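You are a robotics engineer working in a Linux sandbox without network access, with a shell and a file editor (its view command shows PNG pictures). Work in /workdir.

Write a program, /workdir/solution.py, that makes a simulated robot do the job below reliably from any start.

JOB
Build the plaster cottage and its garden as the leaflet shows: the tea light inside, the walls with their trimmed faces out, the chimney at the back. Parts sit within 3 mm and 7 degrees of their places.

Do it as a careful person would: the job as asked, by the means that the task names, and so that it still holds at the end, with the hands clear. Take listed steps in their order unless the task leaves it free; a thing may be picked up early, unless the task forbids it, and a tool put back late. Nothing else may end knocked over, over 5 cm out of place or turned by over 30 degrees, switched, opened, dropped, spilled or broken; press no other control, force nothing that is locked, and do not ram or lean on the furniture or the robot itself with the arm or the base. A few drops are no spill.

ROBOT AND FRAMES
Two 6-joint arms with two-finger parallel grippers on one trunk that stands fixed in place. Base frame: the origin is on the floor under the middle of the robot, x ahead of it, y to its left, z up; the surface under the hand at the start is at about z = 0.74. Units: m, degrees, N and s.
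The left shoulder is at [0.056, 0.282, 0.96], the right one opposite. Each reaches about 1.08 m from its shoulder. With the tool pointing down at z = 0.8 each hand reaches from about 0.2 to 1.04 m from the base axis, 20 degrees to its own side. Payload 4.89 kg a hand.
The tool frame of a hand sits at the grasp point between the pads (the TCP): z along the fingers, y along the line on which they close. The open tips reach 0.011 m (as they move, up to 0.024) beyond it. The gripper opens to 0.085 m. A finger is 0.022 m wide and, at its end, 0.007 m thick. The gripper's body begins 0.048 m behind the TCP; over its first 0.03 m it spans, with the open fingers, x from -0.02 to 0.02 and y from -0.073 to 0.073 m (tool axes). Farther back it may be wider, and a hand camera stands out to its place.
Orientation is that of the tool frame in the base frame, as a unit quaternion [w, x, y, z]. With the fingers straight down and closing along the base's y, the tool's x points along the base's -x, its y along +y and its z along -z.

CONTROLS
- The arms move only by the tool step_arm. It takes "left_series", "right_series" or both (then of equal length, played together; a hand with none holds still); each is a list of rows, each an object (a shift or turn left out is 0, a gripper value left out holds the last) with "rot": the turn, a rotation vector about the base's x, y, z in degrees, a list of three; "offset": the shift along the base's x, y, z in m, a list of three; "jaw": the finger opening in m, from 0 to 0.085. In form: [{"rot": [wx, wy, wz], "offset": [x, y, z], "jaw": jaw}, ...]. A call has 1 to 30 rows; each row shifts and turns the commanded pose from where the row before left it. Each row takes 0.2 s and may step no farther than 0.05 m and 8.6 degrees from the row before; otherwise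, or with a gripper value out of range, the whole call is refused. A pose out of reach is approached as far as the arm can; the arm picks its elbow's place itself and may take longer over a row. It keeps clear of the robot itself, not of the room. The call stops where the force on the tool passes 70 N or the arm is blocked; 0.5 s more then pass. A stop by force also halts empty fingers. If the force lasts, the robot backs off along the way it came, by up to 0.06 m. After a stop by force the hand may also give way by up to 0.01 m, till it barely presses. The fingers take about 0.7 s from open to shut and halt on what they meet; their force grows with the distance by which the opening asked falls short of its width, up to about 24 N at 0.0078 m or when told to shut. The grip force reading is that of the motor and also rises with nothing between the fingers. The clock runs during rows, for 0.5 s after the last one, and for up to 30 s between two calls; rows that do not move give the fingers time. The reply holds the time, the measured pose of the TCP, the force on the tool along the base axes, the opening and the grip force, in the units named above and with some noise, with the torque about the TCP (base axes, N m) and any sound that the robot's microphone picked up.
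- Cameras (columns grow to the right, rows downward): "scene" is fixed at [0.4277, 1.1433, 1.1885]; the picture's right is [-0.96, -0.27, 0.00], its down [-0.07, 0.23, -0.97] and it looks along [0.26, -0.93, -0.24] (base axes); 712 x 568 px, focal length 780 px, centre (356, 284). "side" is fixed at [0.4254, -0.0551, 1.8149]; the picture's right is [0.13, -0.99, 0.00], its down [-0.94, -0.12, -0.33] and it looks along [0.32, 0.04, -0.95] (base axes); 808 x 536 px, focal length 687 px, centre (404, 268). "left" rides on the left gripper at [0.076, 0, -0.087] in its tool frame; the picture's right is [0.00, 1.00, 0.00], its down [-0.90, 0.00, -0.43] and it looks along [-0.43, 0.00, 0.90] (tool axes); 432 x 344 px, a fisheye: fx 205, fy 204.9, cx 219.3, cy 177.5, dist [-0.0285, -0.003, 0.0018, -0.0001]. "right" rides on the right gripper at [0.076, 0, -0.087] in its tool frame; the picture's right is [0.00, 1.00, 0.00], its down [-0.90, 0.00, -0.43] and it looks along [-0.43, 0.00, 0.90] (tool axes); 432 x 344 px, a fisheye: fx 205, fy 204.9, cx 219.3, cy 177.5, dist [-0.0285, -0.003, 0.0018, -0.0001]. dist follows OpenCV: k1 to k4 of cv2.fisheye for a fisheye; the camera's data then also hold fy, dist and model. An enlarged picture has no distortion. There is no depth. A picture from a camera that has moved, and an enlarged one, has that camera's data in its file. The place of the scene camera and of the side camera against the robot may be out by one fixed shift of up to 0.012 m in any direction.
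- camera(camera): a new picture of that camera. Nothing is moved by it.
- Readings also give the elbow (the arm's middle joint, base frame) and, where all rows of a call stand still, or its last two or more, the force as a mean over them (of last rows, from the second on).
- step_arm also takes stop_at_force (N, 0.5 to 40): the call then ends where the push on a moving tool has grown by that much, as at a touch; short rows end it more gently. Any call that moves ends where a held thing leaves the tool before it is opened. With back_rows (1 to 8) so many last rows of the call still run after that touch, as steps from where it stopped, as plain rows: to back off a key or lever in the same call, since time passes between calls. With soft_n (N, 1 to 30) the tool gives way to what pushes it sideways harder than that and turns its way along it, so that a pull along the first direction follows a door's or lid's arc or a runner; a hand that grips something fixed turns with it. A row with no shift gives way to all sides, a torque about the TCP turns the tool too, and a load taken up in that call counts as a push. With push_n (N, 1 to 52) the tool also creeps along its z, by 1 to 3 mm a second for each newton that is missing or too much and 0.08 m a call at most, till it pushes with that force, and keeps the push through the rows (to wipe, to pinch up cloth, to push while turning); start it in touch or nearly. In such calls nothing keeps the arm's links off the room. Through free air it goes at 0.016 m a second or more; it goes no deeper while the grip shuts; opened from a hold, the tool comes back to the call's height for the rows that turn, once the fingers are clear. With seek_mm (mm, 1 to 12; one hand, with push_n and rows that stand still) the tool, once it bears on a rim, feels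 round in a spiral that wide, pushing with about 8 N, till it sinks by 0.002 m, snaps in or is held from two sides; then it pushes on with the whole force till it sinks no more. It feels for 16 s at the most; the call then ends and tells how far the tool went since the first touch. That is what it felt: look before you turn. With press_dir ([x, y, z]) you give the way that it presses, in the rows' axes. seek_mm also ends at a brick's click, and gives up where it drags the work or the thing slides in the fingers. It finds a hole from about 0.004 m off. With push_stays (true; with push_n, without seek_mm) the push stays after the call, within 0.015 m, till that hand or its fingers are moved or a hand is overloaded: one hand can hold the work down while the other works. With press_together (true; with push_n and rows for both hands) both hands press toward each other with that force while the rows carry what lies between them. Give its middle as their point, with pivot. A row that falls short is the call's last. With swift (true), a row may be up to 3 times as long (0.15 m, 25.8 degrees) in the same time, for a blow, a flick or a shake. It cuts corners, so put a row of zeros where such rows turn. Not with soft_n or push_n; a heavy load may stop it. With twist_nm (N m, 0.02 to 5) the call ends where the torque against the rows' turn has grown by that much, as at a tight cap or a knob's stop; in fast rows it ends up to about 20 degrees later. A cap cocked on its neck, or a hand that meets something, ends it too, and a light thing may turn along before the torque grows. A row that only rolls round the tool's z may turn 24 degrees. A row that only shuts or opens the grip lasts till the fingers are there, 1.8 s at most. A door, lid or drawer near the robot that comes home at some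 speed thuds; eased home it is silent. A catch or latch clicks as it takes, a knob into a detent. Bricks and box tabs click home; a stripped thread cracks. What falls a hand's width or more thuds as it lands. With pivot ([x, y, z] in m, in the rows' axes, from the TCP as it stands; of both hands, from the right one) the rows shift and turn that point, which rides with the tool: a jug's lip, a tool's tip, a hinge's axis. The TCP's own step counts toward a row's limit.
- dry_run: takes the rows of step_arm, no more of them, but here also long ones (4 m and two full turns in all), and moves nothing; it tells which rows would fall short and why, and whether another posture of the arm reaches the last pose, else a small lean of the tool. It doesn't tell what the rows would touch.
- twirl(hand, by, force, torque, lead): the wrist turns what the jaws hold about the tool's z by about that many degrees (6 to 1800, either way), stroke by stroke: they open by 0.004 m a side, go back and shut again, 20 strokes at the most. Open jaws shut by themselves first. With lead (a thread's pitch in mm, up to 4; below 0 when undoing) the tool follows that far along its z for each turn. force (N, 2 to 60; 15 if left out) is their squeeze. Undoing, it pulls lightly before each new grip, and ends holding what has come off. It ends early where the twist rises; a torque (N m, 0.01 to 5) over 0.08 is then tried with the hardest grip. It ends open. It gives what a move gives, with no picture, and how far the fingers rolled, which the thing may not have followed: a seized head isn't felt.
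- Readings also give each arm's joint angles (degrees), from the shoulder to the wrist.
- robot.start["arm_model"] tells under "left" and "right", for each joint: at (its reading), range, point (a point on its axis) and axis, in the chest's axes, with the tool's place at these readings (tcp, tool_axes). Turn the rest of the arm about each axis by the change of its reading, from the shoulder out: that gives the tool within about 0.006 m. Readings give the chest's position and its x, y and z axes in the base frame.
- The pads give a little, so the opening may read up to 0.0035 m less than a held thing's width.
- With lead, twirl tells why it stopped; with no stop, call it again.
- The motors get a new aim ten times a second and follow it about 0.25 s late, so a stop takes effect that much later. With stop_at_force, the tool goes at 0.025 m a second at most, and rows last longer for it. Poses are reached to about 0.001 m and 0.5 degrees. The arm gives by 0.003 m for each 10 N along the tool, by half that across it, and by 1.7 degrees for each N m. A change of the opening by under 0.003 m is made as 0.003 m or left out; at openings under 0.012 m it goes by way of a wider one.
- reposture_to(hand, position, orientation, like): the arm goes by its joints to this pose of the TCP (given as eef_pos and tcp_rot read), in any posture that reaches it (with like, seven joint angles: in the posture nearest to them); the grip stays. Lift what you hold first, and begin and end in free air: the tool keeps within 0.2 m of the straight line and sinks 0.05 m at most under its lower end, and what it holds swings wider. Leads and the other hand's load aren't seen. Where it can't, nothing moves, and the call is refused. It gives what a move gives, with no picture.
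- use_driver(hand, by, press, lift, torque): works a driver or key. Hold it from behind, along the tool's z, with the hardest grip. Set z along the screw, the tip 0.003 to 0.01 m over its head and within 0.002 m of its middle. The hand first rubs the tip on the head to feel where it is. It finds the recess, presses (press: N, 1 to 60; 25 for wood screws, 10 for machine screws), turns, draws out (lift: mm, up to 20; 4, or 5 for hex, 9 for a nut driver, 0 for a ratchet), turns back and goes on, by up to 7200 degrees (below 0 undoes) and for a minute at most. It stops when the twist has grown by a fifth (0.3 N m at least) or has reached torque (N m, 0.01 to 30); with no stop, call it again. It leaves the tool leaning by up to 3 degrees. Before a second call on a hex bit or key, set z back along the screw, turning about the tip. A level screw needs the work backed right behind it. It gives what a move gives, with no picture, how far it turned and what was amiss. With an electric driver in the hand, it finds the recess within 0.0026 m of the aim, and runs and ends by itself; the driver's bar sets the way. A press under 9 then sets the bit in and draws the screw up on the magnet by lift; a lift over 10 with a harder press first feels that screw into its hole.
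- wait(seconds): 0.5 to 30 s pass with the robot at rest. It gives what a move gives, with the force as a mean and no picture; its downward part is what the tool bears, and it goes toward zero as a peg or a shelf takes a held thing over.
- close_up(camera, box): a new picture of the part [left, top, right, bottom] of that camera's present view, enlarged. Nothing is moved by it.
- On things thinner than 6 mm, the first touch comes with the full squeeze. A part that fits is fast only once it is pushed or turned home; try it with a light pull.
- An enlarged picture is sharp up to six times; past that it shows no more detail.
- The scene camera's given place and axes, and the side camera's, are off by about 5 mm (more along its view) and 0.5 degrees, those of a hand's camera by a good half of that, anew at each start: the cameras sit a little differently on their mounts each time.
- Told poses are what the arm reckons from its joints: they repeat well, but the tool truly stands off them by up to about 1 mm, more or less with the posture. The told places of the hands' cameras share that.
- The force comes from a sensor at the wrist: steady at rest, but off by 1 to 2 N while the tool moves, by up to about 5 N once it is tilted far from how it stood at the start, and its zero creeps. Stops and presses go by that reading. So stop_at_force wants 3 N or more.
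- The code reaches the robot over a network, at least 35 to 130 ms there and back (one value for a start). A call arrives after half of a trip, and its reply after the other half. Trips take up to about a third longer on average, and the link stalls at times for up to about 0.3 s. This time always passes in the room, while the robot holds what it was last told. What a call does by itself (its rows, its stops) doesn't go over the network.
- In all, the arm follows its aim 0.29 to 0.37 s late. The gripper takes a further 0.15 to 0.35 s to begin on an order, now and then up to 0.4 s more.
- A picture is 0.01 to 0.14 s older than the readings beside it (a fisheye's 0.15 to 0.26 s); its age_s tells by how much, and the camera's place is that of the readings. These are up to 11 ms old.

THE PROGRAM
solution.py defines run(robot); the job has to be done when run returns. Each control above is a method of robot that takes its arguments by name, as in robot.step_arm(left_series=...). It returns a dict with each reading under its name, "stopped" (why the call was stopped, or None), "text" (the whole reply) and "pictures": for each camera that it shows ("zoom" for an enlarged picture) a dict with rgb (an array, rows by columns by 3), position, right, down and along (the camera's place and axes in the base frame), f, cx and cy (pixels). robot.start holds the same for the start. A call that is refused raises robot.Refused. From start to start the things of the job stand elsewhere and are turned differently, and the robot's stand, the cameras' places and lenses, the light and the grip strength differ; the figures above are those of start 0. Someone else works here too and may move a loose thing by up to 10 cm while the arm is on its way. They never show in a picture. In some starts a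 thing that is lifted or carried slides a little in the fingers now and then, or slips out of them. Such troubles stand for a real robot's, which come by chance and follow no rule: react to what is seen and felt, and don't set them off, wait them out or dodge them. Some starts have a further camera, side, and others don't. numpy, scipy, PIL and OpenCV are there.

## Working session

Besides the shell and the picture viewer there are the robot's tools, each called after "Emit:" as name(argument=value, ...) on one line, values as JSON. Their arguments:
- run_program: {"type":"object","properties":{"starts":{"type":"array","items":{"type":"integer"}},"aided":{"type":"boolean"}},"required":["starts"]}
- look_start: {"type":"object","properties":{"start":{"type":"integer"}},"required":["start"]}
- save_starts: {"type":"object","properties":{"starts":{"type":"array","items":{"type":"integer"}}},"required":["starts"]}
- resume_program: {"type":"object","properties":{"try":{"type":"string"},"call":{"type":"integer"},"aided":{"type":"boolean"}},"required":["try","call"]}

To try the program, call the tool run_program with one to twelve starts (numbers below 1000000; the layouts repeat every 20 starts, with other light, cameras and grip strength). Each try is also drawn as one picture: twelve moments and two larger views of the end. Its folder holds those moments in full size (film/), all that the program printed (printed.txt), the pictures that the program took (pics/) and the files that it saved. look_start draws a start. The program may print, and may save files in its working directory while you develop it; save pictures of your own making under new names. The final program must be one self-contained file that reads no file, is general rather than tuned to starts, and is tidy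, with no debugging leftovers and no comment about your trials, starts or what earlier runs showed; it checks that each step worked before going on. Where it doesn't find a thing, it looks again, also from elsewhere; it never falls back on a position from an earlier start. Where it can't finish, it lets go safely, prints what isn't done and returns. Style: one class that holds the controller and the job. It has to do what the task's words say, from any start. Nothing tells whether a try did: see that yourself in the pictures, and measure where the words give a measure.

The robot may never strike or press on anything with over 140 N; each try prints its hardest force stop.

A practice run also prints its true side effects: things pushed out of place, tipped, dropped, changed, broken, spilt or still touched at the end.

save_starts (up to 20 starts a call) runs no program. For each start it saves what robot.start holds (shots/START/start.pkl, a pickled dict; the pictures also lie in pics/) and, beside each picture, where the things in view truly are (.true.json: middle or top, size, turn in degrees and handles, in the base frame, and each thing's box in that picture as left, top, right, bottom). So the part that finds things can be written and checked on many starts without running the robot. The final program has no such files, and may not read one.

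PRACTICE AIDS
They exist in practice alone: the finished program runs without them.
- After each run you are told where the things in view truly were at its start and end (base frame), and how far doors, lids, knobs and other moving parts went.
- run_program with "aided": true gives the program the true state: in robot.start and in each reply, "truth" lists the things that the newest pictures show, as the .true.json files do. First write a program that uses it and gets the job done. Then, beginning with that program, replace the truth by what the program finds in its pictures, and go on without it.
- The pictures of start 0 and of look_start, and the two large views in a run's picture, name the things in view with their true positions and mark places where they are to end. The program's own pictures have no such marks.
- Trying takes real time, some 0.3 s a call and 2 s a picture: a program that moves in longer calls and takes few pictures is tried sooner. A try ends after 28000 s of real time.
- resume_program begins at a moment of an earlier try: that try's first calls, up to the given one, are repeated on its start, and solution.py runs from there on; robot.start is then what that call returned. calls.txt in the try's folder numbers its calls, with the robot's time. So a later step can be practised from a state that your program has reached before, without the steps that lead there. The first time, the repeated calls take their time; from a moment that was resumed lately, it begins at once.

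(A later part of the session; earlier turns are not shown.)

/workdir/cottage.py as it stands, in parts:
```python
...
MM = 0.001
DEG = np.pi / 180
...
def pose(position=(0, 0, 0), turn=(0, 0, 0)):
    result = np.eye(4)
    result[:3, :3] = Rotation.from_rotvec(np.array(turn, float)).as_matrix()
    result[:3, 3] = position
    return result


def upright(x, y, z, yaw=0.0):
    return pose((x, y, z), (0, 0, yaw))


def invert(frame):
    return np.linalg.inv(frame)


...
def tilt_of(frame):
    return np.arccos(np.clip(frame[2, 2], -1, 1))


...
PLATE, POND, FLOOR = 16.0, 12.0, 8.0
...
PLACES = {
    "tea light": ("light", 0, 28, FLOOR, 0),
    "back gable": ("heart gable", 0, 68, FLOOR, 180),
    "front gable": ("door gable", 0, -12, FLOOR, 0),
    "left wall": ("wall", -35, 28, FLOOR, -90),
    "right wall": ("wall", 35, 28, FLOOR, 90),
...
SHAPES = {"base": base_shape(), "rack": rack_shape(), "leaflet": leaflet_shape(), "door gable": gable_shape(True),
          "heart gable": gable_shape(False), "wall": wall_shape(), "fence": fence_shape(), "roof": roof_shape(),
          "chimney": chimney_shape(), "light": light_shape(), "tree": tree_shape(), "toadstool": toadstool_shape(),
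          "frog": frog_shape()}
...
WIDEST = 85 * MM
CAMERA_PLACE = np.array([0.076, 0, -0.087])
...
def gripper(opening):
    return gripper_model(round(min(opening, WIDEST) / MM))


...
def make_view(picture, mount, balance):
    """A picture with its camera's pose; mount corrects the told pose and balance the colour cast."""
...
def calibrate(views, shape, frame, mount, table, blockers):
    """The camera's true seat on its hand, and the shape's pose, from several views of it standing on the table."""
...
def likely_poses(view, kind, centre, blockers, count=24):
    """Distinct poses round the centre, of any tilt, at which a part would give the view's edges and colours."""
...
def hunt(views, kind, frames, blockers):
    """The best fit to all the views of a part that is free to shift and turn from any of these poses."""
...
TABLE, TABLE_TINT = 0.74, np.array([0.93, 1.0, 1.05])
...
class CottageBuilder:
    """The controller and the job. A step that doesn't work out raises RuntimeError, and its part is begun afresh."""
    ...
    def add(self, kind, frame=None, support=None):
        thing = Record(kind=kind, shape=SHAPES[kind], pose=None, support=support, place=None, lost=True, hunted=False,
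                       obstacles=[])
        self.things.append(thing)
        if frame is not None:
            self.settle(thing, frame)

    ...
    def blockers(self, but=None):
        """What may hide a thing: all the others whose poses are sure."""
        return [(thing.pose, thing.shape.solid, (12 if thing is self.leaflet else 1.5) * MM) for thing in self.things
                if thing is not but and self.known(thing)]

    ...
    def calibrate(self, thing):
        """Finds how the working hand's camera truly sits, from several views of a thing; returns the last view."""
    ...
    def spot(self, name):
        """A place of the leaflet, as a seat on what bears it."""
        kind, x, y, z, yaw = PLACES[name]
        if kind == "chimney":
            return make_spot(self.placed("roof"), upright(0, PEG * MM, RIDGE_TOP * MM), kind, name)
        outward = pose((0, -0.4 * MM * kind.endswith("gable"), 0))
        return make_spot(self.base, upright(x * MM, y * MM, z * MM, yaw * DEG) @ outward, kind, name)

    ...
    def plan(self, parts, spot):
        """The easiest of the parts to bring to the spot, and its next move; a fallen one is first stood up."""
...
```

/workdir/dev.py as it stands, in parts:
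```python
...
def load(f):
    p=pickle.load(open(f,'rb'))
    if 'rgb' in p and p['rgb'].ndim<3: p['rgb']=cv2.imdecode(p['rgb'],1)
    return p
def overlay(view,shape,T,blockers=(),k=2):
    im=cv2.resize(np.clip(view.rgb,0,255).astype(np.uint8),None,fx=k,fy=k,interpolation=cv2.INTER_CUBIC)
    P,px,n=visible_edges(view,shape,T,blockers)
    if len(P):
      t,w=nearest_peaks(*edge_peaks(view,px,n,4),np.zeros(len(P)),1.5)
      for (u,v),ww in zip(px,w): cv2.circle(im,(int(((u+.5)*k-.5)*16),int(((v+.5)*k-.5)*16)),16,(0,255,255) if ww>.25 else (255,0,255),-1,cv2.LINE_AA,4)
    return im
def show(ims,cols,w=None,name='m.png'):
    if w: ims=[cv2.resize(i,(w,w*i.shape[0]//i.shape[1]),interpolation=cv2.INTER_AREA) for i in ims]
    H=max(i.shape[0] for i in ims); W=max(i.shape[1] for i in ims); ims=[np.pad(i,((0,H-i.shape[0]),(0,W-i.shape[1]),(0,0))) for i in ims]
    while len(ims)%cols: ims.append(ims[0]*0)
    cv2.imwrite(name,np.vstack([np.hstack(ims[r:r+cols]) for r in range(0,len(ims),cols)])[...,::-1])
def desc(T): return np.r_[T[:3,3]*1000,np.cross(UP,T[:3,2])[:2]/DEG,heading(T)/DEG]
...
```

View /workdir/m.png

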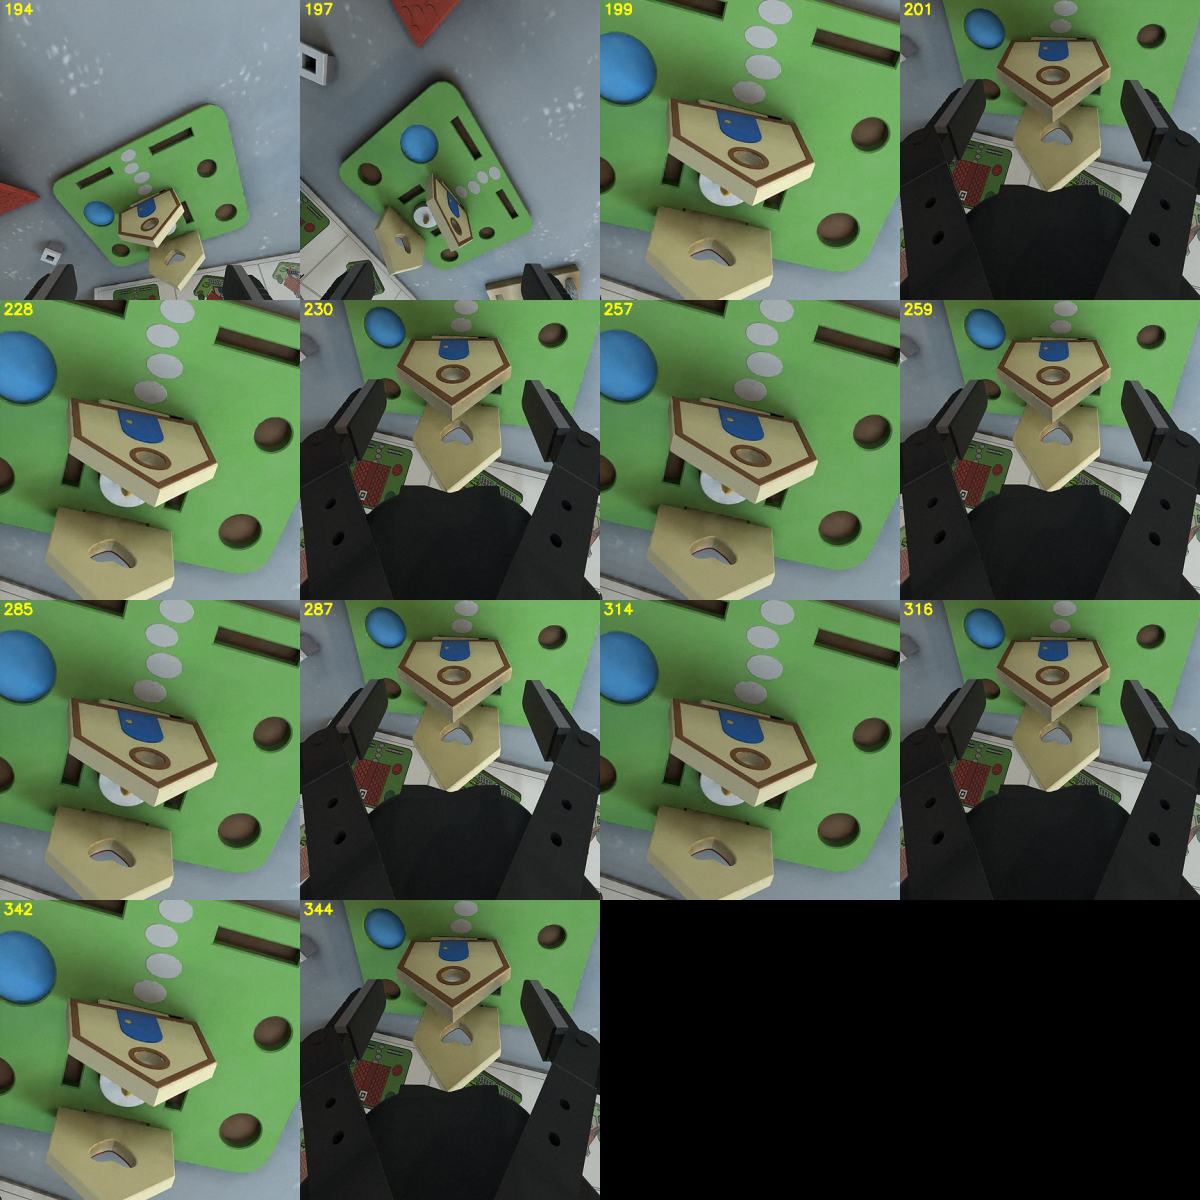

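Emit:
run_program(starts=[153,170], aided=true)

```text
start 153: the program ran to its end; ended at 689 s after 391 calls; force stops 0; side effects: none; picture: runs/052_start153/film.png
truly, at the start (base frame, m): garden base middle [0.788, -0.072, 0.748], turned 118.0 degrees; door gable middle [0.733, 0.312, 0.797], turned -72.0 degrees; heart gable middle [0.768, 0.206, 0.797], turned -72.0 degrees; window wall middle [0.672, 0.292, 0.776], turned -72.0 degrees; picket fence middle [0.61, 0.272, 0.768], turned -72.0 degrees; window wall middle [0.707, 0.185, 0.776], turned -72.0 degrees; picket fence middle [0.645, 0.165, 0.768], turned -72.0 degrees; cottage roof middle [0.952, -0.312, 0.78], turned -160.0 degrees; chimney middle [0.778, -0.362, 0.754], turned -14.0 degrees; battery tea light middle [0.609, 0.011, 0.758], turned -51.0 degrees; garden tree middle [0.611, -0.272, 0.772], turned 170.0 degrees; garden tree middle [0.632, -0.349, 0.772], turned -79.0 degrees; toadstool middle [0.586, -0.17, 0.758], turned 50.0 degrees; pond frog middle [0.78, -0.256, 0.746], turned 63.0 degrees; panel rack middle [0.689, 0.239, 0.748], turned -72.0 degrees; gift bow cast middle [0.677, 0.521, 0.746], turned -75.0 degrees
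truly, at the end (base frame, m): garden base middle [0.787, -0.071, 0.748], turned 117.0 degrees; door gable middle [0.798, -0.066, 0.797], turned 117.0 degrees; heart gable middle [0.727, -0.103, 0.797], turned -63.0 degrees; window wall middle [0.747, -0.053, 0.776], turned -152.0 degrees; picket fence middle [0.825, 0.008, 0.768], turned 118.0 degrees; window wall middle [0.779, -0.115, 0.776], turned 28.0 degrees; picket fence middle [0.873, -0.085, 0.768], turned 118.0 degrees; cottage roof middle [0.763, -0.084, 0.834], turned 117.0 degrees; chimney middle [0.733, -0.1, 0.878], turned 27.0 degrees; battery tea light middle [0.762, -0.084, 0.765], turned -54.0 degrees; garden tree middle [0.781, -0.171, 0.78], turned -87.0 degrees; garden tree middle [0.701, -0.019, 0.78], turned -127.0 degrees; toadstool middle [0.843, -0.131, 0.766], turned 152.0 degrees; pond frog middle [0.766, 0.007, 0.758], turned 117.0 degrees
The cottage and its garden are built.

start 170: the program ran to its end; ended at 711 s after 418 calls; force stops 0; side effects: none; picture: runs/052_start170/film.png
truly, at the start (base frame, m): garden base middle [0.834, -0.211, 0.748], turned -90.0 degrees; door gable middle [0.9, 0.146, 0.797], turned -104.0 degrees; heart gable middle [0.873, 0.038, 0.797], turned -104.0 degrees; window wall middle [0.837, 0.162, 0.776], turned -104.0 degrees; picket fence middle [0.774, 0.178, 0.768], turned -104.0 degrees; window wall middle [0.81, 0.054, 0.776], turned -104.0 degrees; picket fence middle [0.747, 0.07, 0.768], turned -104.0 degrees; cottage roof middle [0.7, -0.41, 0.78], turned -2.0 degrees; chimney middle [0.844, -0.403, 0.754], turned -58.0 degrees; battery tea light middle [0.649, -0.261, 0.758], turned 170.0 degrees;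 garden tree middle [0.74, -0.544, 0.772], turned -69.0 degrees; garden tree middle [0.624, -0.535, 0.772], turned -122.0 degrees; toadstool middle [0.638, 0.058, 0.758], turned 94.0 degrees; pond frog middle [0.581, -0.271, 0.746], turned 95.0 degrees; gift bow cast middle [0.677, 0.371, 0.746], turned -75.0 degrees; panel rack middle [0.824, 0.108, 0.748], turned -104.0 degrees
truly, at the end (base frame, m): garden base middle [0.831, -0.21, 0.748], turned -91.0 degrees; door gable middle [0.818, -0.209, 0.797], turned -91.0 degrees; heart gable middle [0.898, -0.211, 0.797], turned 89.0 degrees; window wall middle [0.858, -0.245, 0.776], turned -1.0 degrees; picket fence middle [0.759, -0.261, 0.768], turned -91.0 degrees; window wall middle [0.859, -0.175, 0.776], turned 179.0 degrees; picket fence middle [0.762, -0.156, 0.768], turned -91.0 degrees; cottage roof middle [0.858, -0.21, 0.834], turned -91.0 degrees; chimney middle [0.892, -0.21, 0.878], turned -91.0 degrees; battery tea light middle [0.859, -0.211, 0.765], turned 169.0 degrees; garden tree middle [0.88, -0.298, 0.78], turned 20.0 degrees; garden tree middle [0.885, -0.126, 0.78], turned -169.0 degrees; toadstool middle [0.811, -0.129, 0.766], turned -27.0 degrees; pond frog middle [0.81, -0.287, 0.758], turned -93.0 degrees; mini sanding block middle [0.61, 0.59, 0.748], turned -78.0 degrees
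The cottage and its garden are built.
```

```bash
cd /workdir && cat src/d_find.py
```

```text
# ---------------------------------------------------------------- finding things

# What gives each kind away: a colour, its height (mm) and the least and most area of its patch (mm squared).
CLUES = {"base": ("green", 16, 9000, 60000), "rack": ("wood", 25, 9000, 80000), "leaflet": ("red", 52, 600, 4000),
         "roof": ("red", 40, 3000, 22000), "tree": ("leaf", 42, 400, 2400), "toadstool": ("red", 30, 300, 1500),
         "frog": ("lime", 8, 250, 1500), "light": ("amber", 26, 8, 250), "chimney": ("dark", 25, 30, 400)}
# The least turn after which a kind looks the same again; 0 for round ones.
PERIODS = {"light": 0, "tree": 0, "toadstool": 0, "chimney": 90 * DEG, "rack": 180 * DEG}
PANELS = ("door gable", "heart gable", "wall", "fence")
STANDING, LEANING = 5 * DEG, 19 * DEG
# The tilts (degrees, about its x) at which a kind lies on its side, and others at which it may come to rest.
PANEL_TILTS = ((90, -90), (0, 15, -15, 35, -35, 55, -55, 72, -72, 105, -105, 180))
TILTS = {**dict.fromkeys(PANELS, PANEL_TILTS),
         "roof": ((), (0, 15, -15)), "chimney": ((85,), (0, 45, 180)), "light": ((90,), (0, 25)),
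         "tree": ((93,), (0, 25, 70, 115)), "toadstool": ((76,), (0, 25, 50, 105, 180)),
         "frog": ((), (0, 25, -25, 180))}


def period(kind):
    return PERIODS.get(kind, 360 * DEG)


def patches(view, colour, height, least, most):
    """Where patches of the colour with a fitting area lie, taken to be at that height."""
    mask = (colour_mask(view, colour) > 0.5).astype(np.uint8)
    _, _, figures, middles = cv2.connectedComponentsWithStats(mask)
    corners = on_level(view, middles[1:, None] + [(0, 0), (1, 0), (0, 1)], height)
    slant = np.abs(rays(view, middles[1:])[:, 2])
    areas = figures[1:, 4] * length(np.cross(corners[:, 1] - corners[:, 0], corners[:, 2] - corners[:, 0])) * slant
    return corners[(areas > least) & (areas < most) & (slant > 0.3), 0]


def scan(view, marks, anchor, point, yaws, reach):
    """For each yaw the upright pose with the best colours that has the shape's anchor near the point; best first."""
    frames = np.array([shifted(upright(0, 0, 0, yaw) @ pose(-anchor), point) for yaw in yaws])
    for scope in (reach, reach / 3):
        steps = np.linspace(-scope, scope, 7)
        offsets = box(steps, steps, [0])
        tried = np.repeat(frames[:, None], len(offsets), axis=1)
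        tried[..., :3, 3] += offsets
        hits, seen = colour_tally(view, marks, tried.reshape(-1, 4, 4))
        scores = ((hits + 0.25) / (seen + 0.5)).mean(axis=0).reshape(len(frames), -1)
        weights = np.exp((scores - scores.max(axis=1, keepdims=True)) / 0.01)
        frames[:, :3, 3] += weights @ offsets / weights.sum(axis=1, keepdims=True)
    best = scores.max(axis=1)
    return [frames[k] for k in np.argsort(-best) if best[k] > max(0.5, best.max() - 0.1)]


def rate(views, shape, found, blockers, unseen=0.6):
    """Adds to a fit its merit (0 to 1, edges and colours together) and the part of the shape that is in plain sight.

    unseen stands in for the colours where none of them faces a camera.
    """
    hits, seen = np.sum([colour_tally(view, shape.marks, [found.pose], blockers) for view in views], axis=0)
    scores = ((hits + 0.25) / (seen + 0.5))[seen >= 3] if seen.max() >= 3 else np.array([unseen])
    found.merit = found.share * (scores.mean() + scores.min()) / 2
    found.whole = np.mean([unhidden(view, carry(found.pose, shape.points[::3]), blockers) for view in views])
    return found


def judge(view, kind, frame, shift, turn, blockers):
    """Fits and rates a thing that may have slid and turned on its level."""
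    spans = [shift, shift, 0, 0, 0, turn if period(kind) or tilt_of(frame) > STANDING else 0]
    return rate([view], SHAPES[kind], fit([view], SHAPES[kind], frame, spans, blockers), blockers)


def search(view, kind, table, blockers, riders, wanted):
    """Things of this kind that stand on the table in the view, best first.

    riders are blockers that stand on the thing, in its axes; wanted tells where to consider it.
    """
    colour, height, least, most = CLUES[kind]
    shape, results = SHAPES[kind], []
    anchor = np.array([0.125, 0.03, height * MM] if kind == "leaflet" else [0, 0, height * MM])
    step = 30 * DEG if shape.radius < 0.1 else 15 * DEG
    yaws = np.arange(0, period(kind) or step, step)
    marks = {name: rows[~hidden(UP / 2, rows[:, :3], riders)] for name, rows in shape.marks.items()
             if kind != "roof" or name == colour}
    for point in filter(wanted, patches(view, colour, table + height * MM, least * MM ** 2, most * MM ** 2)):
        frames = scan(view, marks, anchor, point, yaws, min(shape.radius / 3, 0.045))
        tries = [judge(view, kind, frame, min(shape.radius / 5, 0.02), step * 0.7,
                       blockers + [(frame @ seat, *rest) for seat, *rest in riders]) for frame in frames[:8]]
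        results += sorted(tries, key=lambda found: -found.merit)[:1]
    return sorted(results, key=lambda found: -found.merit)


def rack_contents(view, frame, blockers):
    """The rack's pose, turned the right way round, and the kind and fit of the panel in each slot."""
    options = []
    for rack, gables in product((frame, frame @ upright(0, 0, 0, np.pi)), permutations(("door gable", "heart gable"))):
        kinds = (*gables, "wall", "wall", "fence", "fence")
        slots = [rack @ upright(x * MM, y * MM, FLOOR * MM) for _, x, y in RACK_SLOTS]
        panels = []
        for k, (kind, slot) in enumerate(zip(kinds, slots)):
            others = [(slots[j], SHAPES[kinds[j]].solid, 2 * MM) for j in range(len(slots)) if j != k]
            tries = [judge(view, kind, slot @ upright(0, 0, 0, yaw), 2 * MM, 2 * DEG, blockers + others)
                     for yaw in ((0,) if kind == "fence" else (0, np.pi))]
            panels.append((kind, max(tries, key=lambda found: found.merit)))
        options.append((sum(found.merit for _, found in panels), rack, panels))
    return max(options, key=lambda option: option[0])[1:]


def table_end(view, table):
    """The y of the straight dark step where the table ends on the right, or None."""
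    ys = np.arange(-0.45, -1.1, -0.003)
    points = box(np.linspace(0.66, 1.16, 40), ys, [table])
    brightness = np.log(read(view.rgb, project(view, points).reshape(40, -1, 2)).mean(axis=2) + 10)
    seen = unhidden(view, points, ()).reshape(40, -1)
    steps = np.median((brightness[:, :-4] - brightness[:, 4:]) * (seen[:, :-4] & seen[:, 4:]), axis=0)
    return ys[steps.argmax() + 2] if steps.max() > 0.06 else None


# ---------------------------------------------------------------- finding a part that has fallen

HUNT_RADIUS, HUNT_PIXEL, HUNT_BORDER, DIRECTIONS = 0.12, 1.2 * MM, 56, 8


def tipped(kind, tilt):
    """The pose of a part that rests on the origin, tilted by so many degrees."""
    frame = pose(turn=(tilt * DEG, 0, 0))
    return shifted(frame, -np.r_[carry(frame, SHAPES[kind].middle)[:2], carry(frame, SHAPES[kind].corners)[:, 2].min()])


def plumb_view(view, centre):
    """The view as a camera in the same place would take it straight down, framing the hunt round the centre."""
    half, offset = round(HUNT_RADIUS / HUNT_PIXEL) + HUNT_BORDER, (view.camera[:3, 3] - centre) / HUNT_PIXEL
    steps = np.arange(-half, half + 1) * HUNT_PIXEL
    rgb = read(view.rgb, project(view, centre + steps[:, None, None] * X + steps[None, :, None] * Y))
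    plumb = make_view({"rgb": rgb, "position": view.camera[:3, 3], "right": Y, "down": X, "along": -UP, "f": offset[2],
                       "cx": half + 0.5 + offset[1], "cy": half + 0.5 + offset[0]}, np.eye(4), 1)
    plumb.fingers = view.fingers
    return plumb


def edge_map(view, angle):
    """From 0 to 1, how near each pixel lies to an edge whose normal has this angle."""
    dx, dy = view.slopes
    across, along = length(dx * np.cos(angle) + dy * np.sin(angle)), length(dy * np.cos(angle) - dx * np.sin(angle))
    strength = np.maximum(across - 2 * view.grain, 0) / (across + 3 * view.grain) * (across > 2.5 * along)
    return cv2.GaussianBlur(cv2.dilate(strength, np.ones((3, 3))), (0, 0), 1.2)


def likely_poses(view, kind, centre, blockers, count=24):
    """Distinct poses round the centre, of any tilt, at which a part would give the view's edges and colours."""
    shape, view = SHAPES[kind], plumb_view(view, centre + UP * 0.02)
    pixels = np.dstack(np.meshgrid(*map(np.arange, view.size))).reshape(-1, 2)
    free = unhidden(view, on_level(view, pixels, centre[2] + 0.02), blockers).reshape(view.size)
    maps = [edge_map(view, k * np.pi / DIRECTIONS) for k in range(DIRECTIONS)]
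    maps += [colour_mask(view, colour) for colour in shape.marks]
    span = len(free) - 2 * HUNT_BORDER
    windows = sliding_window_view(np.float32(maps) * free, (span, span), axis=(1, 2))[..., ::2, ::2]

    def response(layers, pixels):
        columns, rows = np.clip(np.rint(pixels).astype(int) - span // 2, 0, 2 * HUNT_BORDER).T
        return windows[layers, rows, columns].mean(axis=0)

    tries = []
    for tilt in sum(TILTS[kind], ()):
        for yaw in np.arange(0, (2 * np.pi if tilt % 180 else period(kind)) or DEG, 5 * MM / shape.radius):
            frame = upright(*centre + UP * FLOOR * MM, yaw) @ tipped(kind, tilt)
            _, pixels, normals = visible_edges(view, shape, frame, ())
            every = slice(0, None, len(pixels) // 100 + 1)
            layers = np.rint(np.arctan2(normals[:, 1], normals[:, 0]) * DIRECTIONS / np.pi).astype(int) % DIRECTIONS
            scores = response(layers[every], pixels[every])
            for layer, marks in enumerate(shape.marks.values(), DIRECTIONS):
                points = carry(frame, marks[:, :3])
                facing = (unit(view.camera[:3, 3] - points) * (marks[:, 3:] @ frame[:3, :3].T)).sum(axis=1) > 0.3
                scores *= 0.5 + 0.5 * response(layer, project(view, points[facing][:30])) if facing.any() else 0.9
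            row, column = np.unravel_index(scores.argmax(), scores.shape)
            middle = carry(frame, shape.middle)
            found = on_level(view, project(view, middle) + 2 * np.array([column, row]) - span // 2, middle[2])
            tries.append((scores.max(), shifted(frame, found - middle)))
    chosen = []
    for _, frame in sorted(tries, key=lambda entry: -entry[0]):
        corners = carry(frame, shape.corners)
        apart = (length(corners - carry(other, shape.corners)).mean() > shape.radius / 5 for other in chosen)
        if len(chosen) < count and all(apart):
            chosen.append(frame)
    return chosen


def hunt(views, kind, frames, blockers):
    """The best fit to all the views of a part that is free to shift and turn from any of these poses."""
    shape, results = SHAPES[kind], []
    for frame in frames:
        middle = carry(frame, shape.middle)
        ray = unit(views[0].camera[:3, 3] - middle)
        along_ray = pose(middle, np.cross(UP, ray))
        frame = fit(views, shape, frame, [2 * MM, 2 * MM, 14 * MM, 0, 0, 0], blockers, along_ray).pose
        spans = [3 * MM] * 3 + [12 * DEG, 12 * DEG, 12 * DEG * bool(period(kind))]
        found = rate(views, shape, fit(views, shape, frame, spans, blockers, frame @ pose(shape.middle)), blockers, 0.2)
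        found.merit *= found.share * min(1.0, found.whole / 0.7)
        results.append(found)
    return max(results, key=lambda found: found.merit)


def squared_up(kind, frame, table):
    """A fitted pose with its x made level where symmetry allows, and plumb on a known level where it nearly is."""
    if tilt_of(frame) > STANDING:
        turns = np.arange(0, 2 * np.pi, period(kind) or DEG / 2)
        return min((frame @ upright(0, 0, 0, turn) for turn in turns), key=lambda turned: -turned[2, 1])
    levels = table + np.array([0, PLATE, *(place[3] for place in PLACES.values() if place[0] == kind)]) * MM
    level = levels[np.abs(levels - frame[2, 3]).argmin()]
    middle = carry(frame, SHAPES[kind].middle)
    height = level if abs(level - frame[2, 3]) < 3 * MM else frame[2, 3]
    return upright(*middle[:2], height, heading(frame)) @ pose(-SHAPES[kind].middle * (X + Y))
```

```bash
cd /workdir && cat src/e_arm.py; cat dev.py; cat runs/051_start153/pics/168_zoom.json
```

```text
# ---------------------------------------------------------------- the arms and the room around them

SHOULDERS = {"right": np.array([0.06, -0.42, 0.96]), "left": np.array([0.06, 0.42, 0.96])}
UPPER_ARM, FOREARM, WRIST_ASIDE, WRIST_AHEAD, HAND_LENGTH = 0.425, 0.392, 0.134, 0.1, 0.242
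LINK_RADIUS, MOST_ROLL, MOST_TILT, LEAST_SPARE = 0.06, 168 * DEG, 56 * DEG, 5 * MM
ROW_SHIFT, ROW_TURN, ROWS_A_CALL = 0.045, 8.2 * DEG, 30


def wrist_axes(hand, positions, along):
    """The wrist's centre, the axis that leads to it, and the normal of the arm's plane toward the outside."""
    side = np.sign(SHOULDERS[hand][1])
    wrist = positions - HAND_LENGTH * along
    out = wrist - SHOULDERS[hand]
    bearing = np.arctan2(out[..., 1], out[..., 0]) + side * np.arcsin(np.minimum(WRIST_ASIDE / length(out[..., :2]), 1))
    across = np.stack([-np.sin(bearing), np.cos(bearing), np.zeros_like(bearing)], axis=-1)
    return wrist, unit(np.cross(along, across)), side * across


def posture(hand, tools):
    """For tool poses: the reach to spare, the last joint's roll, the tool's tilt and points along the links."""
    along, facing = tools[..., :3, 2], -tools[..., :3, 0]
    wrist, ahead, outward = wrist_axes(hand, tools[..., :3, 3], along)
    bend = wrist - WRIST_AHEAD * ahead
    end = bend + WRIST_ASIDE * outward
    span = length(end - SHOULDERS[hand])[..., None]
    way = (end - SHOULDERS[hand]) / span
    foot = np.minimum((span ** 2 + UPPER_ARM ** 2 - FOREARM ** 2) / (2 * span), UPPER_ARM)
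    elbow = SHOULDERS[hand] + foot * way + np.sqrt(UPPER_ARM ** 2 - foot ** 2) * unit(UP - way * way[..., 2:])
    return Record(spare=UPPER_ARM + FOREARM - span[..., 0], tilt=np.arccos(np.clip(-along[..., 2], -1, 1)),
                  roll=np.arctan2((facing * np.cross(along, ahead)).sum(axis=-1), (facing * ahead).sum(axis=-1)),
                  links=np.stack([wrist, bend, end, (2 * end + elbow) / 3, (end + 2 * elbow) / 3, elbow], axis=-2))


def strain(hand, tools):
    """How awkward tool poses are for the arm; endless where it can't take them."""
    arm = posture(hand, tools)
    cost = (arm.tilt / (22 * DEG)) ** 2 + (0.015 / np.maximum(arm.spare, 1e-6)) ** 2 + (arm.roll / (170 * DEG)) ** 2
    return np.where((arm.spare > LEAST_SPARE) & (np.abs(arm.roll) < MOST_ROLL) & (arm.tilt < MOST_TILT), cost, np.inf)


def within_reach(hand, tool, spare=0.015):
    """The pose, drawn level toward the shoulder as far as the arm needs."""
    inward = unit((SHOULDERS[hand] - tool[:3, 3]) * [1, 1, 0]) * 3 * MM
    for _ in range(120):
        if posture(hand, tool).spare >= spare:
            break
        tool = shifted(tool, inward)
    return tool


def between(hand, start, end, step=ROW_SHIFT):
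    """Poses on a straight line, a row apart, that roll the way round which the last joint allows."""
    rolls = posture(hand, np.array([start, end])).roll
    count = max(1, int(np.ceil(length(end[:3, 3] - start[:3, 3]) / step)))
    while True:
        shares = np.linspace(0, 1, count + 1)[:, None]
        positions, along = (start[:3, k] + shares * (end[:3, k] - start[:3, k]) for k in (3, 2))
        along, roll = unit(along), rolls[0] + shares * (rolls[1] - rolls[0])
        ahead = wrist_axes(hand, positions, along)[1]
        facing = np.cos(roll) * ahead + np.sin(roll) * np.cross(along, ahead)
        tools = np.tile(np.eye(4), (count + 1, 1, 1))
        tools[:, :3] = np.stack([-facing, np.cross(facing, along), along, positions], axis=-1)
        widest = Rotation.from_matrix(tools[1:, :3, :3] @ tools[:-1, :3, :3].transpose(0, 2, 1)).magnitude().max()
        if widest <= ROW_TURN:
            return list(tools[1:])
        count = max(count + 1, int(count * widest / ROW_TURN))


def make_obstacle(corners):
    """A convex piece together with all that lies under it, so that the way up from a clear pose is clear too."""
    corners = np.vstack([corners, corners * [1, 1, 0]])
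    return Record(planes=hull_planes(corners), low=corners.min(axis=0), high=corners.max(axis=0))


def clearance(points, obstacles, limit):
    """The least distance between points and obstacles, up to the limit."""
    least, low, high = limit, points.min(axis=0) - limit, points.max(axis=0) + limit
    for obstacle in obstacles:
        if (obstacle.low < high).all() and (obstacle.high > low).all():
            near = points[((points > obstacle.low - limit) & (points < obstacle.high + limit)).all(axis=1)]
            least = min(least, outside(obstacle.planes, near).min(initial=limit))
    return least


def room_for(hand, tools, skin, obstacles, limit=0.03):
    """The least clearance of the arm's links and of points that ride on the tool, over all these poses."""
    tools = np.reshape(tools, (-1, 4, 4))
    points = skin @ tools[:, :3, :3].transpose(0, 2, 1) + tools[:, None, :3, 3]
    links = posture(hand, tools).links.reshape(-1, 3)
    return min(clearance(points.reshape(-1, 3), obstacles, limit),
               clearance(links, obstacles, limit + LINK_RADIUS) - LINK_RADIUS)


def aimed_at(target, yaw, tilt, distance, off_axis=16 * DEG):
    """The tool pose whose camera sees the target from that distance, along a ray tilted from the vertical."""
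    tool = pointing_down(yaw, tilt - off_axis)
    ray = np.array([-np.sin(off_axis), 0, np.cos(off_axis)])
    return shifted(tool, target - carry(tool, CAMERA_PLACE + distance * ray))
import glob,pickle,time,importlib,sys,os
os.chdir('/workdir')
open(f'tmp/c{os.getpid()}','w').write(''.join(open(f).read() for f in sorted(glob.glob('src/[a-y]_*.py')))); os.replace(f'tmp/c{os.getpid()}','cottage.py')
from cottage import *
np.set_printoptions(precision=2,suppress=True,linewidth=180)
def load(f):
    p=pickle.load(open(f,'rb'))
    if 'rgb' in p and p['rgb'].ndim<3: p['rgb']=cv2.imdecode(p['rgb'],1)
    return p
def overlay(view,shape,T,blockers=(),k=2):
    im=cv2.resize(np.clip(view.rgb,0,255).astype(np.uint8),None,fx=k,fy=k,interpolation=cv2.INTER_CUBIC)
    P,px,n=visible_edges(view,shape,T,blockers)
    if len(P):
      t,w=nearest_peaks(*edge_peaks(view,px,n,4),np.zeros(len(P)),1.5)
      for (u,v),ww in zip(px,w): cv2.circle(im,(int(((u+.5)*k-.5)*16),int(((v+.5)*k-.5)*16)),16,(0,255,255) if ww>.25 else (255,0,255),-1,cv2.LINE_AA,4)
    return im
def show(ims,cols,w=None,name='m.png'):
    if w: ims=[cv2.resize(i,(w,w*i.shape[0]//i.shape[1]),interpolation=cv2.INTER_AREA) for i in ims]
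    H=max(i.shape[0] for i in ims); W=max(i.shape[1] for i in ims); ims=[np.pad(i,((0,H-i.shape[0]),(0,W-i.shape[1]),(0,0))) for i in ims]
    while len(ims)%cols: ims.append(ims[0]*0)
    cv2.imwrite(name,np.vstack([np.hstack(ims[r:r+cols]) for r in range(0,len(ims),cols)])[...,::-1])
def desc(T): return np.r_[T[:3,3]*1000,np.cross(UP,T[:3,2])[:2]/DEG,heading(T)/DEG]
def view_of(f,mount=None):
    p=load(f); v=make_view(p,p['mount'] if mount is None else mount,p['balance']); v.tool=p['tool']; v.fingers=(v.tool,gripper(p['jaw']).solid,2*MM); v.p=p; v.f=f; return v
def rgb8(v): return np.clip(v.rgb,0,255).astype(np.uint8)
def label(im,t):
    im=np.ascontiguousarray(im); cv2.putText(im,t,(3,14),0,0.5,(0,0,0),3); cv2.putText(im,t,(3,14),0,0.5,(255,255,0),1); return im
NAMES={'garden base':'base','panel rack':'rack','door gable':'door gable','heart gable':'heart gable','window wall':'wall','picket fence':'fence','cottage roof':'roof','chimney':'chimney','battery tea light':'light','garden tree':'tree','toadstool':'toadstool','pond frog':'frog','leaflet':'leaflet'}
def true_pose(t):
    k=NAMES[t['name']]; T=upright(*t['centre'],t['yaw']*DEG)
    mid=np.array([0,0.0965,0.1325]) if k=='leaflet' else SHAPES[k].middle
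    T=T@pose(-mid); T[2,3]=t['foot_top_z'][0]; return k,T
def true_things(i):
    from truths import truth
    seen=truth(i%20)
    for f in glob.glob(f'runs/0??_start{i%20+20}/v00[19].pkl')[:2]: seen=seen+(load(f)['truth'] or [])
    out=[]
    for t in seen:
        if t['name'] in NAMES:
            k,T=true_pose(t)
            if not any(k==a and length(T[:3,3]-B[:3,3])<.005 for a,B in out): out.append((k,T))
    return out
STARTS=(20,21,22,23,25,26,30,31,32,33,34,37)
def chart(Y,w=950,h=300,title=''):
    Y=np.asarray(Y,float).reshape(len(Y),-1); im=np.full((h,w,3),255,np.uint8); m=np.abs(Y).max()*1.05
    f=lambda i,y:(int(40+i*(w-50)/len(Y)),int(h/2-y/m*h/2))
    st=10**np.floor(np.log10(m)); st=st/2 if m/st<3 else st
    for y in np.arange(-np.floor(m/st)*st,m,st): cv2.line(im,f(0,y),f(len(Y),y),(210,210,210)); cv2.putText(im,'%.2g'%round(y,6),(0,f(0,y)[1]+4),0,.4,(0,0,0))
    for k,col in zip(range(Y.shape[1]),[(255,0,0),(0,160,0),(0,0,255),(200,150,0),(200,0,200),(0,180,180)]):
        for i in range(len(Y)):
            cv2.circle(im,f(i,Y[i,k]),2,col,-1)
            if i: cv2.line(im,f(i-1,Y[i-1,k]),f(i,Y[i,k]),col,1,cv2.LINE_AA)
    cv2.putText(im,title,(50,14),0,.5,(0,0,0)); return im
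class Fake:
    class Refused(Exception): pass
def builder_of(f,hand='right'):
    p=load(f); b=CottageBuilder.__new__(CottageBuilder); b.load=None; b.things=[]; b.wall=p['wall']; b.table=Record(pose=upright(0,0,TABLE),place=None,front=np.inf)
    b.hand=Record(name=hand,opening=WIDEST,aim=p['tool'])
    for k,T,place in p['things']:
        b.add(k,T); b.things[-1].place=place
    b.leaflet,b.base,b.rack=[next((t for t in b.things if t.kind==k),None) for k in ('leaflet','base','rack')]
    return b
{"position": [0.6123, 0.1874, 1.1248], "right": [0.3876, 0.9219, -0.0038], "down": [0.8335, -0.3487, 0.4286], "along": [0.3937, -0.1693, -0.9035], "f": 421.4, "cx": 216.7, "cy": 322.7, "age_s": 0.207}
```

```bash
cd /workdir && cat src/c_vision.py | head -150
```

```text
# ---------------------------------------------------------------- pictures

# Hue (from, to, in degrees) and least saturation of each colour, once the table is made grey.
HUES = {"green": (88, 135, 0.22), "pale green": (60, 140, 0.10), "leaf": (112, 165, 0.30), "lime": (58, 94, 0.45),
        "red": (-22, 19, 0.42), "rust": (-22, 31, 0.35), "amber": (22, 58, 0.28), "wood": (18, 66, 0.13),
        "cream": (25, 84, 0.13), "blue": (185, 240, 0.25)}


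def make_view(picture, mount, balance):
    """A picture with its camera's pose; mount corrects the told pose and balance the colour cast."""
    told = np.eye(4)
    told[:3, :3] = Rotation.from_matrix(np.c_[picture["right"], picture["down"], picture["along"]]).as_matrix()
    told[:3, 3] = picture["position"]
    rgb = np.asarray(picture["rgb"], np.float32) * np.asarray(balance, np.float32)
    tones = cv2.GaussianBlur(rgb @ np.float32([[0.3, 1.0, 0.4], [0.5, -1.0, 0.4], [0.2, 0.0, -0.8]]), (0, 0), 0.8)
    slopes = [cv2.Scharr(tones, cv2.CV_32F, *order, scale=1 / 32) for order in ((1, 0), (0, 1))]
    grain = float(np.median(length(np.dstack(slopes))))
    return Record(rgb=rgb, told=told, camera=told @ mount, slopes=slopes, grain=max(grain, 0.35), masks={},
                  hsv=cv2.cvtColor(cv2.GaussianBlur(rgb, (0, 0), 0.8), cv2.COLOR_RGB2HSV),
                  size=np.array(rgb.shape[1::-1]), focal=np.array([picture["f"], picture.get("fy", picture["f"])]),
                  centre=np.array([picture["cx"], picture["cy"]]) - 0.5,
                  bend=np.array(picture["dist"]) if picture.get("model") == "fisheye" else None)


def bent(angles, bend):
    return angles * np.polyval([*bend[::-1], 1], angles ** 2)


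def project(view, points):
    local = carry(invert(view.camera), points)
    if view.bend is None:
        flat = local[..., :2] / np.maximum(local[..., 2:], 1e-4)
    else:
        flat = unit(local[..., :2]) * bent(np.arctan2(length(local[..., :2]), local[..., 2]), view.bend)[..., None]
    return flat * view.focal + view.centre


def rays(view, pixels):
    flat = (np.asarray(pixels, float) - view.centre) / view.focal
    if view.bend is None:
        angles = np.arctan(length(flat))
    else:
        angles = length(flat)
        for _ in range(8):
            angles = angles + length(flat) - bent(angles, view.bend)
    local = np.concatenate([unit(flat) * np.sin(angles)[..., None], np.cos(angles)[..., None]], -1)
    return local @ view.camera[:3, :3].T


def on_level(view, pixels, height):
    """Where the rays of the pixels meet a level plane."""
    ways = rays(view, pixels)
    return view.camera[:3, 3] + ways * ((height - view.camera[2, 3]) / np.minimum(ways[..., 2:], -1e-3))


def in_view(view, pixels, border=2):
    return ((pixels > border) & (pixels < view.size - 1 - border)).all(axis=-1)


def read(image, pixels):
    """Values of an image at a table of pixels."""
    return cv2.remap(image, np.asarray(pixels, np.float32), None, cv2.INTER_LINEAR, borderMode=cv2.BORDER_REPLICATE)


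def colour_mask(view, colour):
    """From 0 to 1, how well each pixel has the colour."""
    if colour not in view.masks:
        hue, saturation, value = cv2.split(view.hsv)
        if colour.startswith("not "):
            mask = 1 - colour_mask(view, colour[4:])
        elif colour == "dark":
            mask = np.clip((0.55 - value / cv2.dilate(value, np.ones((3, 3)), iterations=20)) / 0.15, 0, 1)
        elif colour == "grey":
            mask = np.clip((0.30 - saturation) / 0.08, 0, 1) * np.clip((value - 55) / 20, 0, 1)
        else:
            low, high, least = HUES[colour]
            if colour == "cream":
                least = least * np.clip((260 - value) / 70, 0.35, 1)  # it pales in strong light
            inside = (high - low) / 2 - np.abs(wrap(hue - (low + high) / 2, 360))
            mask = np.clip(inside / 6 + 0.5, 0, 1) * np.clip((saturation / least - 0.75) * 2, 0, 1) * (value > 25)
        view.masks[colour] = mask.astype(np.float32)
    return view.masks[colour]


def covered(eye, points, planes, margin):
    """Which points a convex piece, grown by the margin, hides from the eye."""
    at_point = points @ planes[:, :3].T + planes[:, 3] - margin
    change = (eye - points) @ planes[:, :3].T
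    crossing = -at_point / np.where(np.abs(change) < 1e-9, 1e-9, change)
    enter = np.where(change < -1e-9, crossing, 0).max(axis=1)
    leave = np.where(change >= -1e-9, crossing, 1).min(axis=1)
    return enter < np.minimum(leave, 1)


def hidden(eye, points, blockers):
    """Which points lie behind a blocker (pose, solid, margin)."""
    behind, ways = np.zeros(len(points), bool), unit(points - eye)
    for frame, solid, margin in blockers:
        centres = carry(frame, solid.centres) - eye
        close = length(centres) ** 2 - np.maximum(ways @ centres.T, 0) ** 2 < (solid.radii + 2 * abs(margin)) ** 2
        back = invert(frame)
        for k in np.flatnonzero(close.any(axis=0)):
            chosen = np.flatnonzero(close[:, k] & ~behind)
            behind[chosen] = covered(carry(back, eye), carry(back, points[chosen]), solid.planes[k], margin)
    return behind


def unhidden(view, points, blockers):
    """Which points are in the picture, behind neither the fingers nor a blocker."""
    return in_view(view, project(view, points)) & ~hidden(view.camera[:3, 3], points, (view.fingers, *blockers))


def colour_tally(view, marks, frames, blockers=()):
    """For each colour of a shape's marks and each pose: how many spots lie on that colour, and how many are seen."""
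    frames = np.asarray(frames)
    tally = []
    for colour, rows in marks.items():
        if len(rows):
            points = rows[:, :3] @ frames[:, :3, :3].transpose(0, 2, 1) + frames[:, None, :3, 3]
            normals = rows[:, 3:] @ frames[:, :3, :3].transpose(0, 2, 1)
            seen = (unit(view.camera[:3, 3] - points) * normals).sum(axis=-1) > 0.15
            seen[seen] = unhidden(view, points[seen], blockers)
            hits = read(colour_mask(view, colour), project(view, points)) * seen
            tally.append([hits.sum(axis=1), seen.sum(axis=1)])
    return np.swapaxes(tally, 0, 1)


# ---------------------------------------------------------------- fitting a shape to the edges in a picture

INDEPENDENT_SAMPLES = 30
USUAL_SLIDE = np.array([0.4 * MM, 2.6 * MM, 1.0 * DEG])


def visible_edges(view, shape, frame, blockers, wanted=True):
    """The shape's edge samples that the view shows: their points, pixels and normals in the picture."""
    toward = unit(carry(invert(frame), view.camera[:3, 3]) - shape.points)
    first, second = (toward * shape.first).sum(axis=1), (toward * shape.second).sum(axis=1)
    chosen = np.flatnonzero(np.where(shape.outline_only, first * second < 0, np.maximum(first, second) > 0.03) & wanted)
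    own = [(frame, shape.solid, -0.1 * MM)] if len(shape.pieces) > 1 else []
    chosen = chosen[unhidden(view, carry(frame, shape.points[chosen]), [*own, *blockers])]
    points = carry(frame, shape.points[chosen])
    pixels = project(view, points)
    along = project(view, points + shape.directions[chosen] @ frame[:3, :3].T * MM) - pixels
    scale = view.focal[0] * MM / length(points - view.camera[:3, 3])
    keep = length(along) > 0.25 * scale
    return points[keep], pixels[keep], unit(along[keep])[:, ::-1] * [1, -1]
```

```bash
cd /workdir && cat > t60.py <<'EOF'
from dev import *
import json
def pv(d,n,mount=np.eye(4),bal=1):
    p=json.load(open(f'runs/{d}/pics/{n}_zoom.json')); p['rgb']=cv2.imread(f'runs/{d}/pics/{n}_zoom.png')[...,::-1]
    v=make_view(p,mount,bal); seat=pose(CAMERA_PLACE); 
    R=np.array([[0,1,0],[-.9,0,-.43],[-.43,0,.9]]).T; seat[:3,:3]=Rotation.from_matrix(R).as_matrix()
    v.tool=v.told@invert(seat); v.fingers=(v.tool,gripper(.085).solid,2*MM); return v
def mkb(things,hand='left'):
    b=CottageBuilder.__new__(CottageBuilder); b.load=None; b.things=[]; b.wall=-.8; b.table=Record(pose=upright(0,0,TABLE),place=None,front=np.inf)
    b.hand=Record(name=hand,opening=WIDEST)
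    for k,T in things: b.add(k,T)
    b.base,b.rack=b.things[:2]; b.leaflet=None; return b
if __name__=='__main__':
    d='051_start153'; views=[pv(d,n) for n in (168,171,173)]
    base=upright(.788,-.072,TABLE,118*DEG); rack=upright(.689,.239,TABLE,-72*DEG)
    bl=[(rack,SHAPES['rack'].solid,1.5*MM)]
    mount,rack=calibrate(views,SHAPES['rack'],rack,np.eye(4),TABLE,[])
    for v in views: v.camera=v.told@mount
    sl=lambda x,y:rack@upright(x*MM,y*MM,FLOOR*MM)
    b=mkb([('base',base),('rack',rack),('fence',sl(56,-65)),('fence',sl(-56,-65)),('wall',sl(-56,0))])
    c=np.array([.707,.185,TABLE]); fr=likely_poses(views[0],'wall',c,b.blockers())+[sl(56,0)]
    ims=[]
    for f in fr:
        r=hunt(views,'wall',[f],b.blockers())
        if r.merit>.15: print('%.2f %.2f'%(r.merit,r.share),desc(invert(rack)@r.pose),'tilt %.0f'%(tilt_of(r.pose)/DEG))
    r=hunt(views,'wall',fr,b.blockers()); pickle.dump((base,rack,r.pose),open('tmp/j153.pkl','wb'))
    show([overlay(v,SHAPES['wall'],r.pose,b.blockers()) for v in views],3,w=500)
EOF
python3 t60.py
```

```text
0.45 0.73 [59.05 10.52 14.99 10.93 -3.79  1.69] tilt 12
0.76 0.91 [64.39  0.6  14.26  0.45 -9.19  0.54] tilt 9
0.39 0.73 [  56.6     0.18   69.8    -3.79    5.25 -178.76] tilt 174
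0.77 0.92 [64.04  0.74 13.56  0.4  -8.86  0.53] tilt 9
```

```bash
cd /workdir && cat > t61.py <<'EOF'
from t60 import *
base,rack,W=pickle.load(open('tmp/j153.pkl','rb'))
sl=lambda x,y:rack@upright(x*MM,y*MM,FLOOR*MM)
b=mkb([('base',base),('rack',rack),('fence',sl(56,-65)),('fence',sl(-56,-65)),('wall',W),('roof',upright(.952,-.312,TABLE,-160*DEG)),('chimney',upright(.778,-.362,TABLE)),('tree',upright(.611,-.272,TABLE)),('tree',upright(.632,-.349,TABLE)),('toadstool',upright(.586,-.17,TABLE)),('frog',upright(.78,-.256,TABLE))])
for t in b.things[2:4]: t.support=b.rack
w=b.things[4]
for n in list(PLACES)[:4]:
    s=b.spot(n); b.add(PLACES[n][0],base@s.seat,b.base); b.things[-1].place=n
p,m=b.plan([w],b.spot('right wall')); print(m.hand,m.cost,m.spot.place,desc(m.grip.tool),m.grip.width)
w.pose=W@pose((0,0,.056),(0,np.pi,0)); print(tilt_of(w.pose)/DEG)
p,m=b.plan([w],b.spot('right wall')); print(m.hand,m.cost,m.spot.place,desc(m.grip.tool),m.grip.width)
EOF
python3 t61.py; sed -n 136,150p runs/051_start153/calls.txt
```

```text
left 0.8577225923209805 right wall [ 0.  -0.  55.5 -0.  -0.  -0. ] 0.01
171.09926352009072
136 221.7 s step_arm
137 223.2 s step_arm
138 224.8 s wait
139 226.1 s step_arm
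140 227.9 s step_arm
141 228.0 s close_up
142 231.5 s step_arm
143 231.5 s close_up
144 234.4 s step_arm
145 234.5 s close_up
146 244.6 s step_arm
147 244.7 s close_up
148 247.2 s step_arm
149 247.3 s close_up
150 250.0 s step_armTraceback (most recent call last):
  File "/workdir/t61.py", line 11, in <module>
    p,m=b.plan([w],b.spot('right wall')); print(m.hand,m.cost,m.spot.place,desc(m.grip.tool),m.grip.width)
        ~~~~~~^^^^^^^^^^^^^^^^^^^^^^^^^^
  File "/workdir/cottage.py", line 1682, in plan
    raise RuntimeError(f"no {parts[0].kind} can be reached")
RuntimeError: no wall can be reached
```

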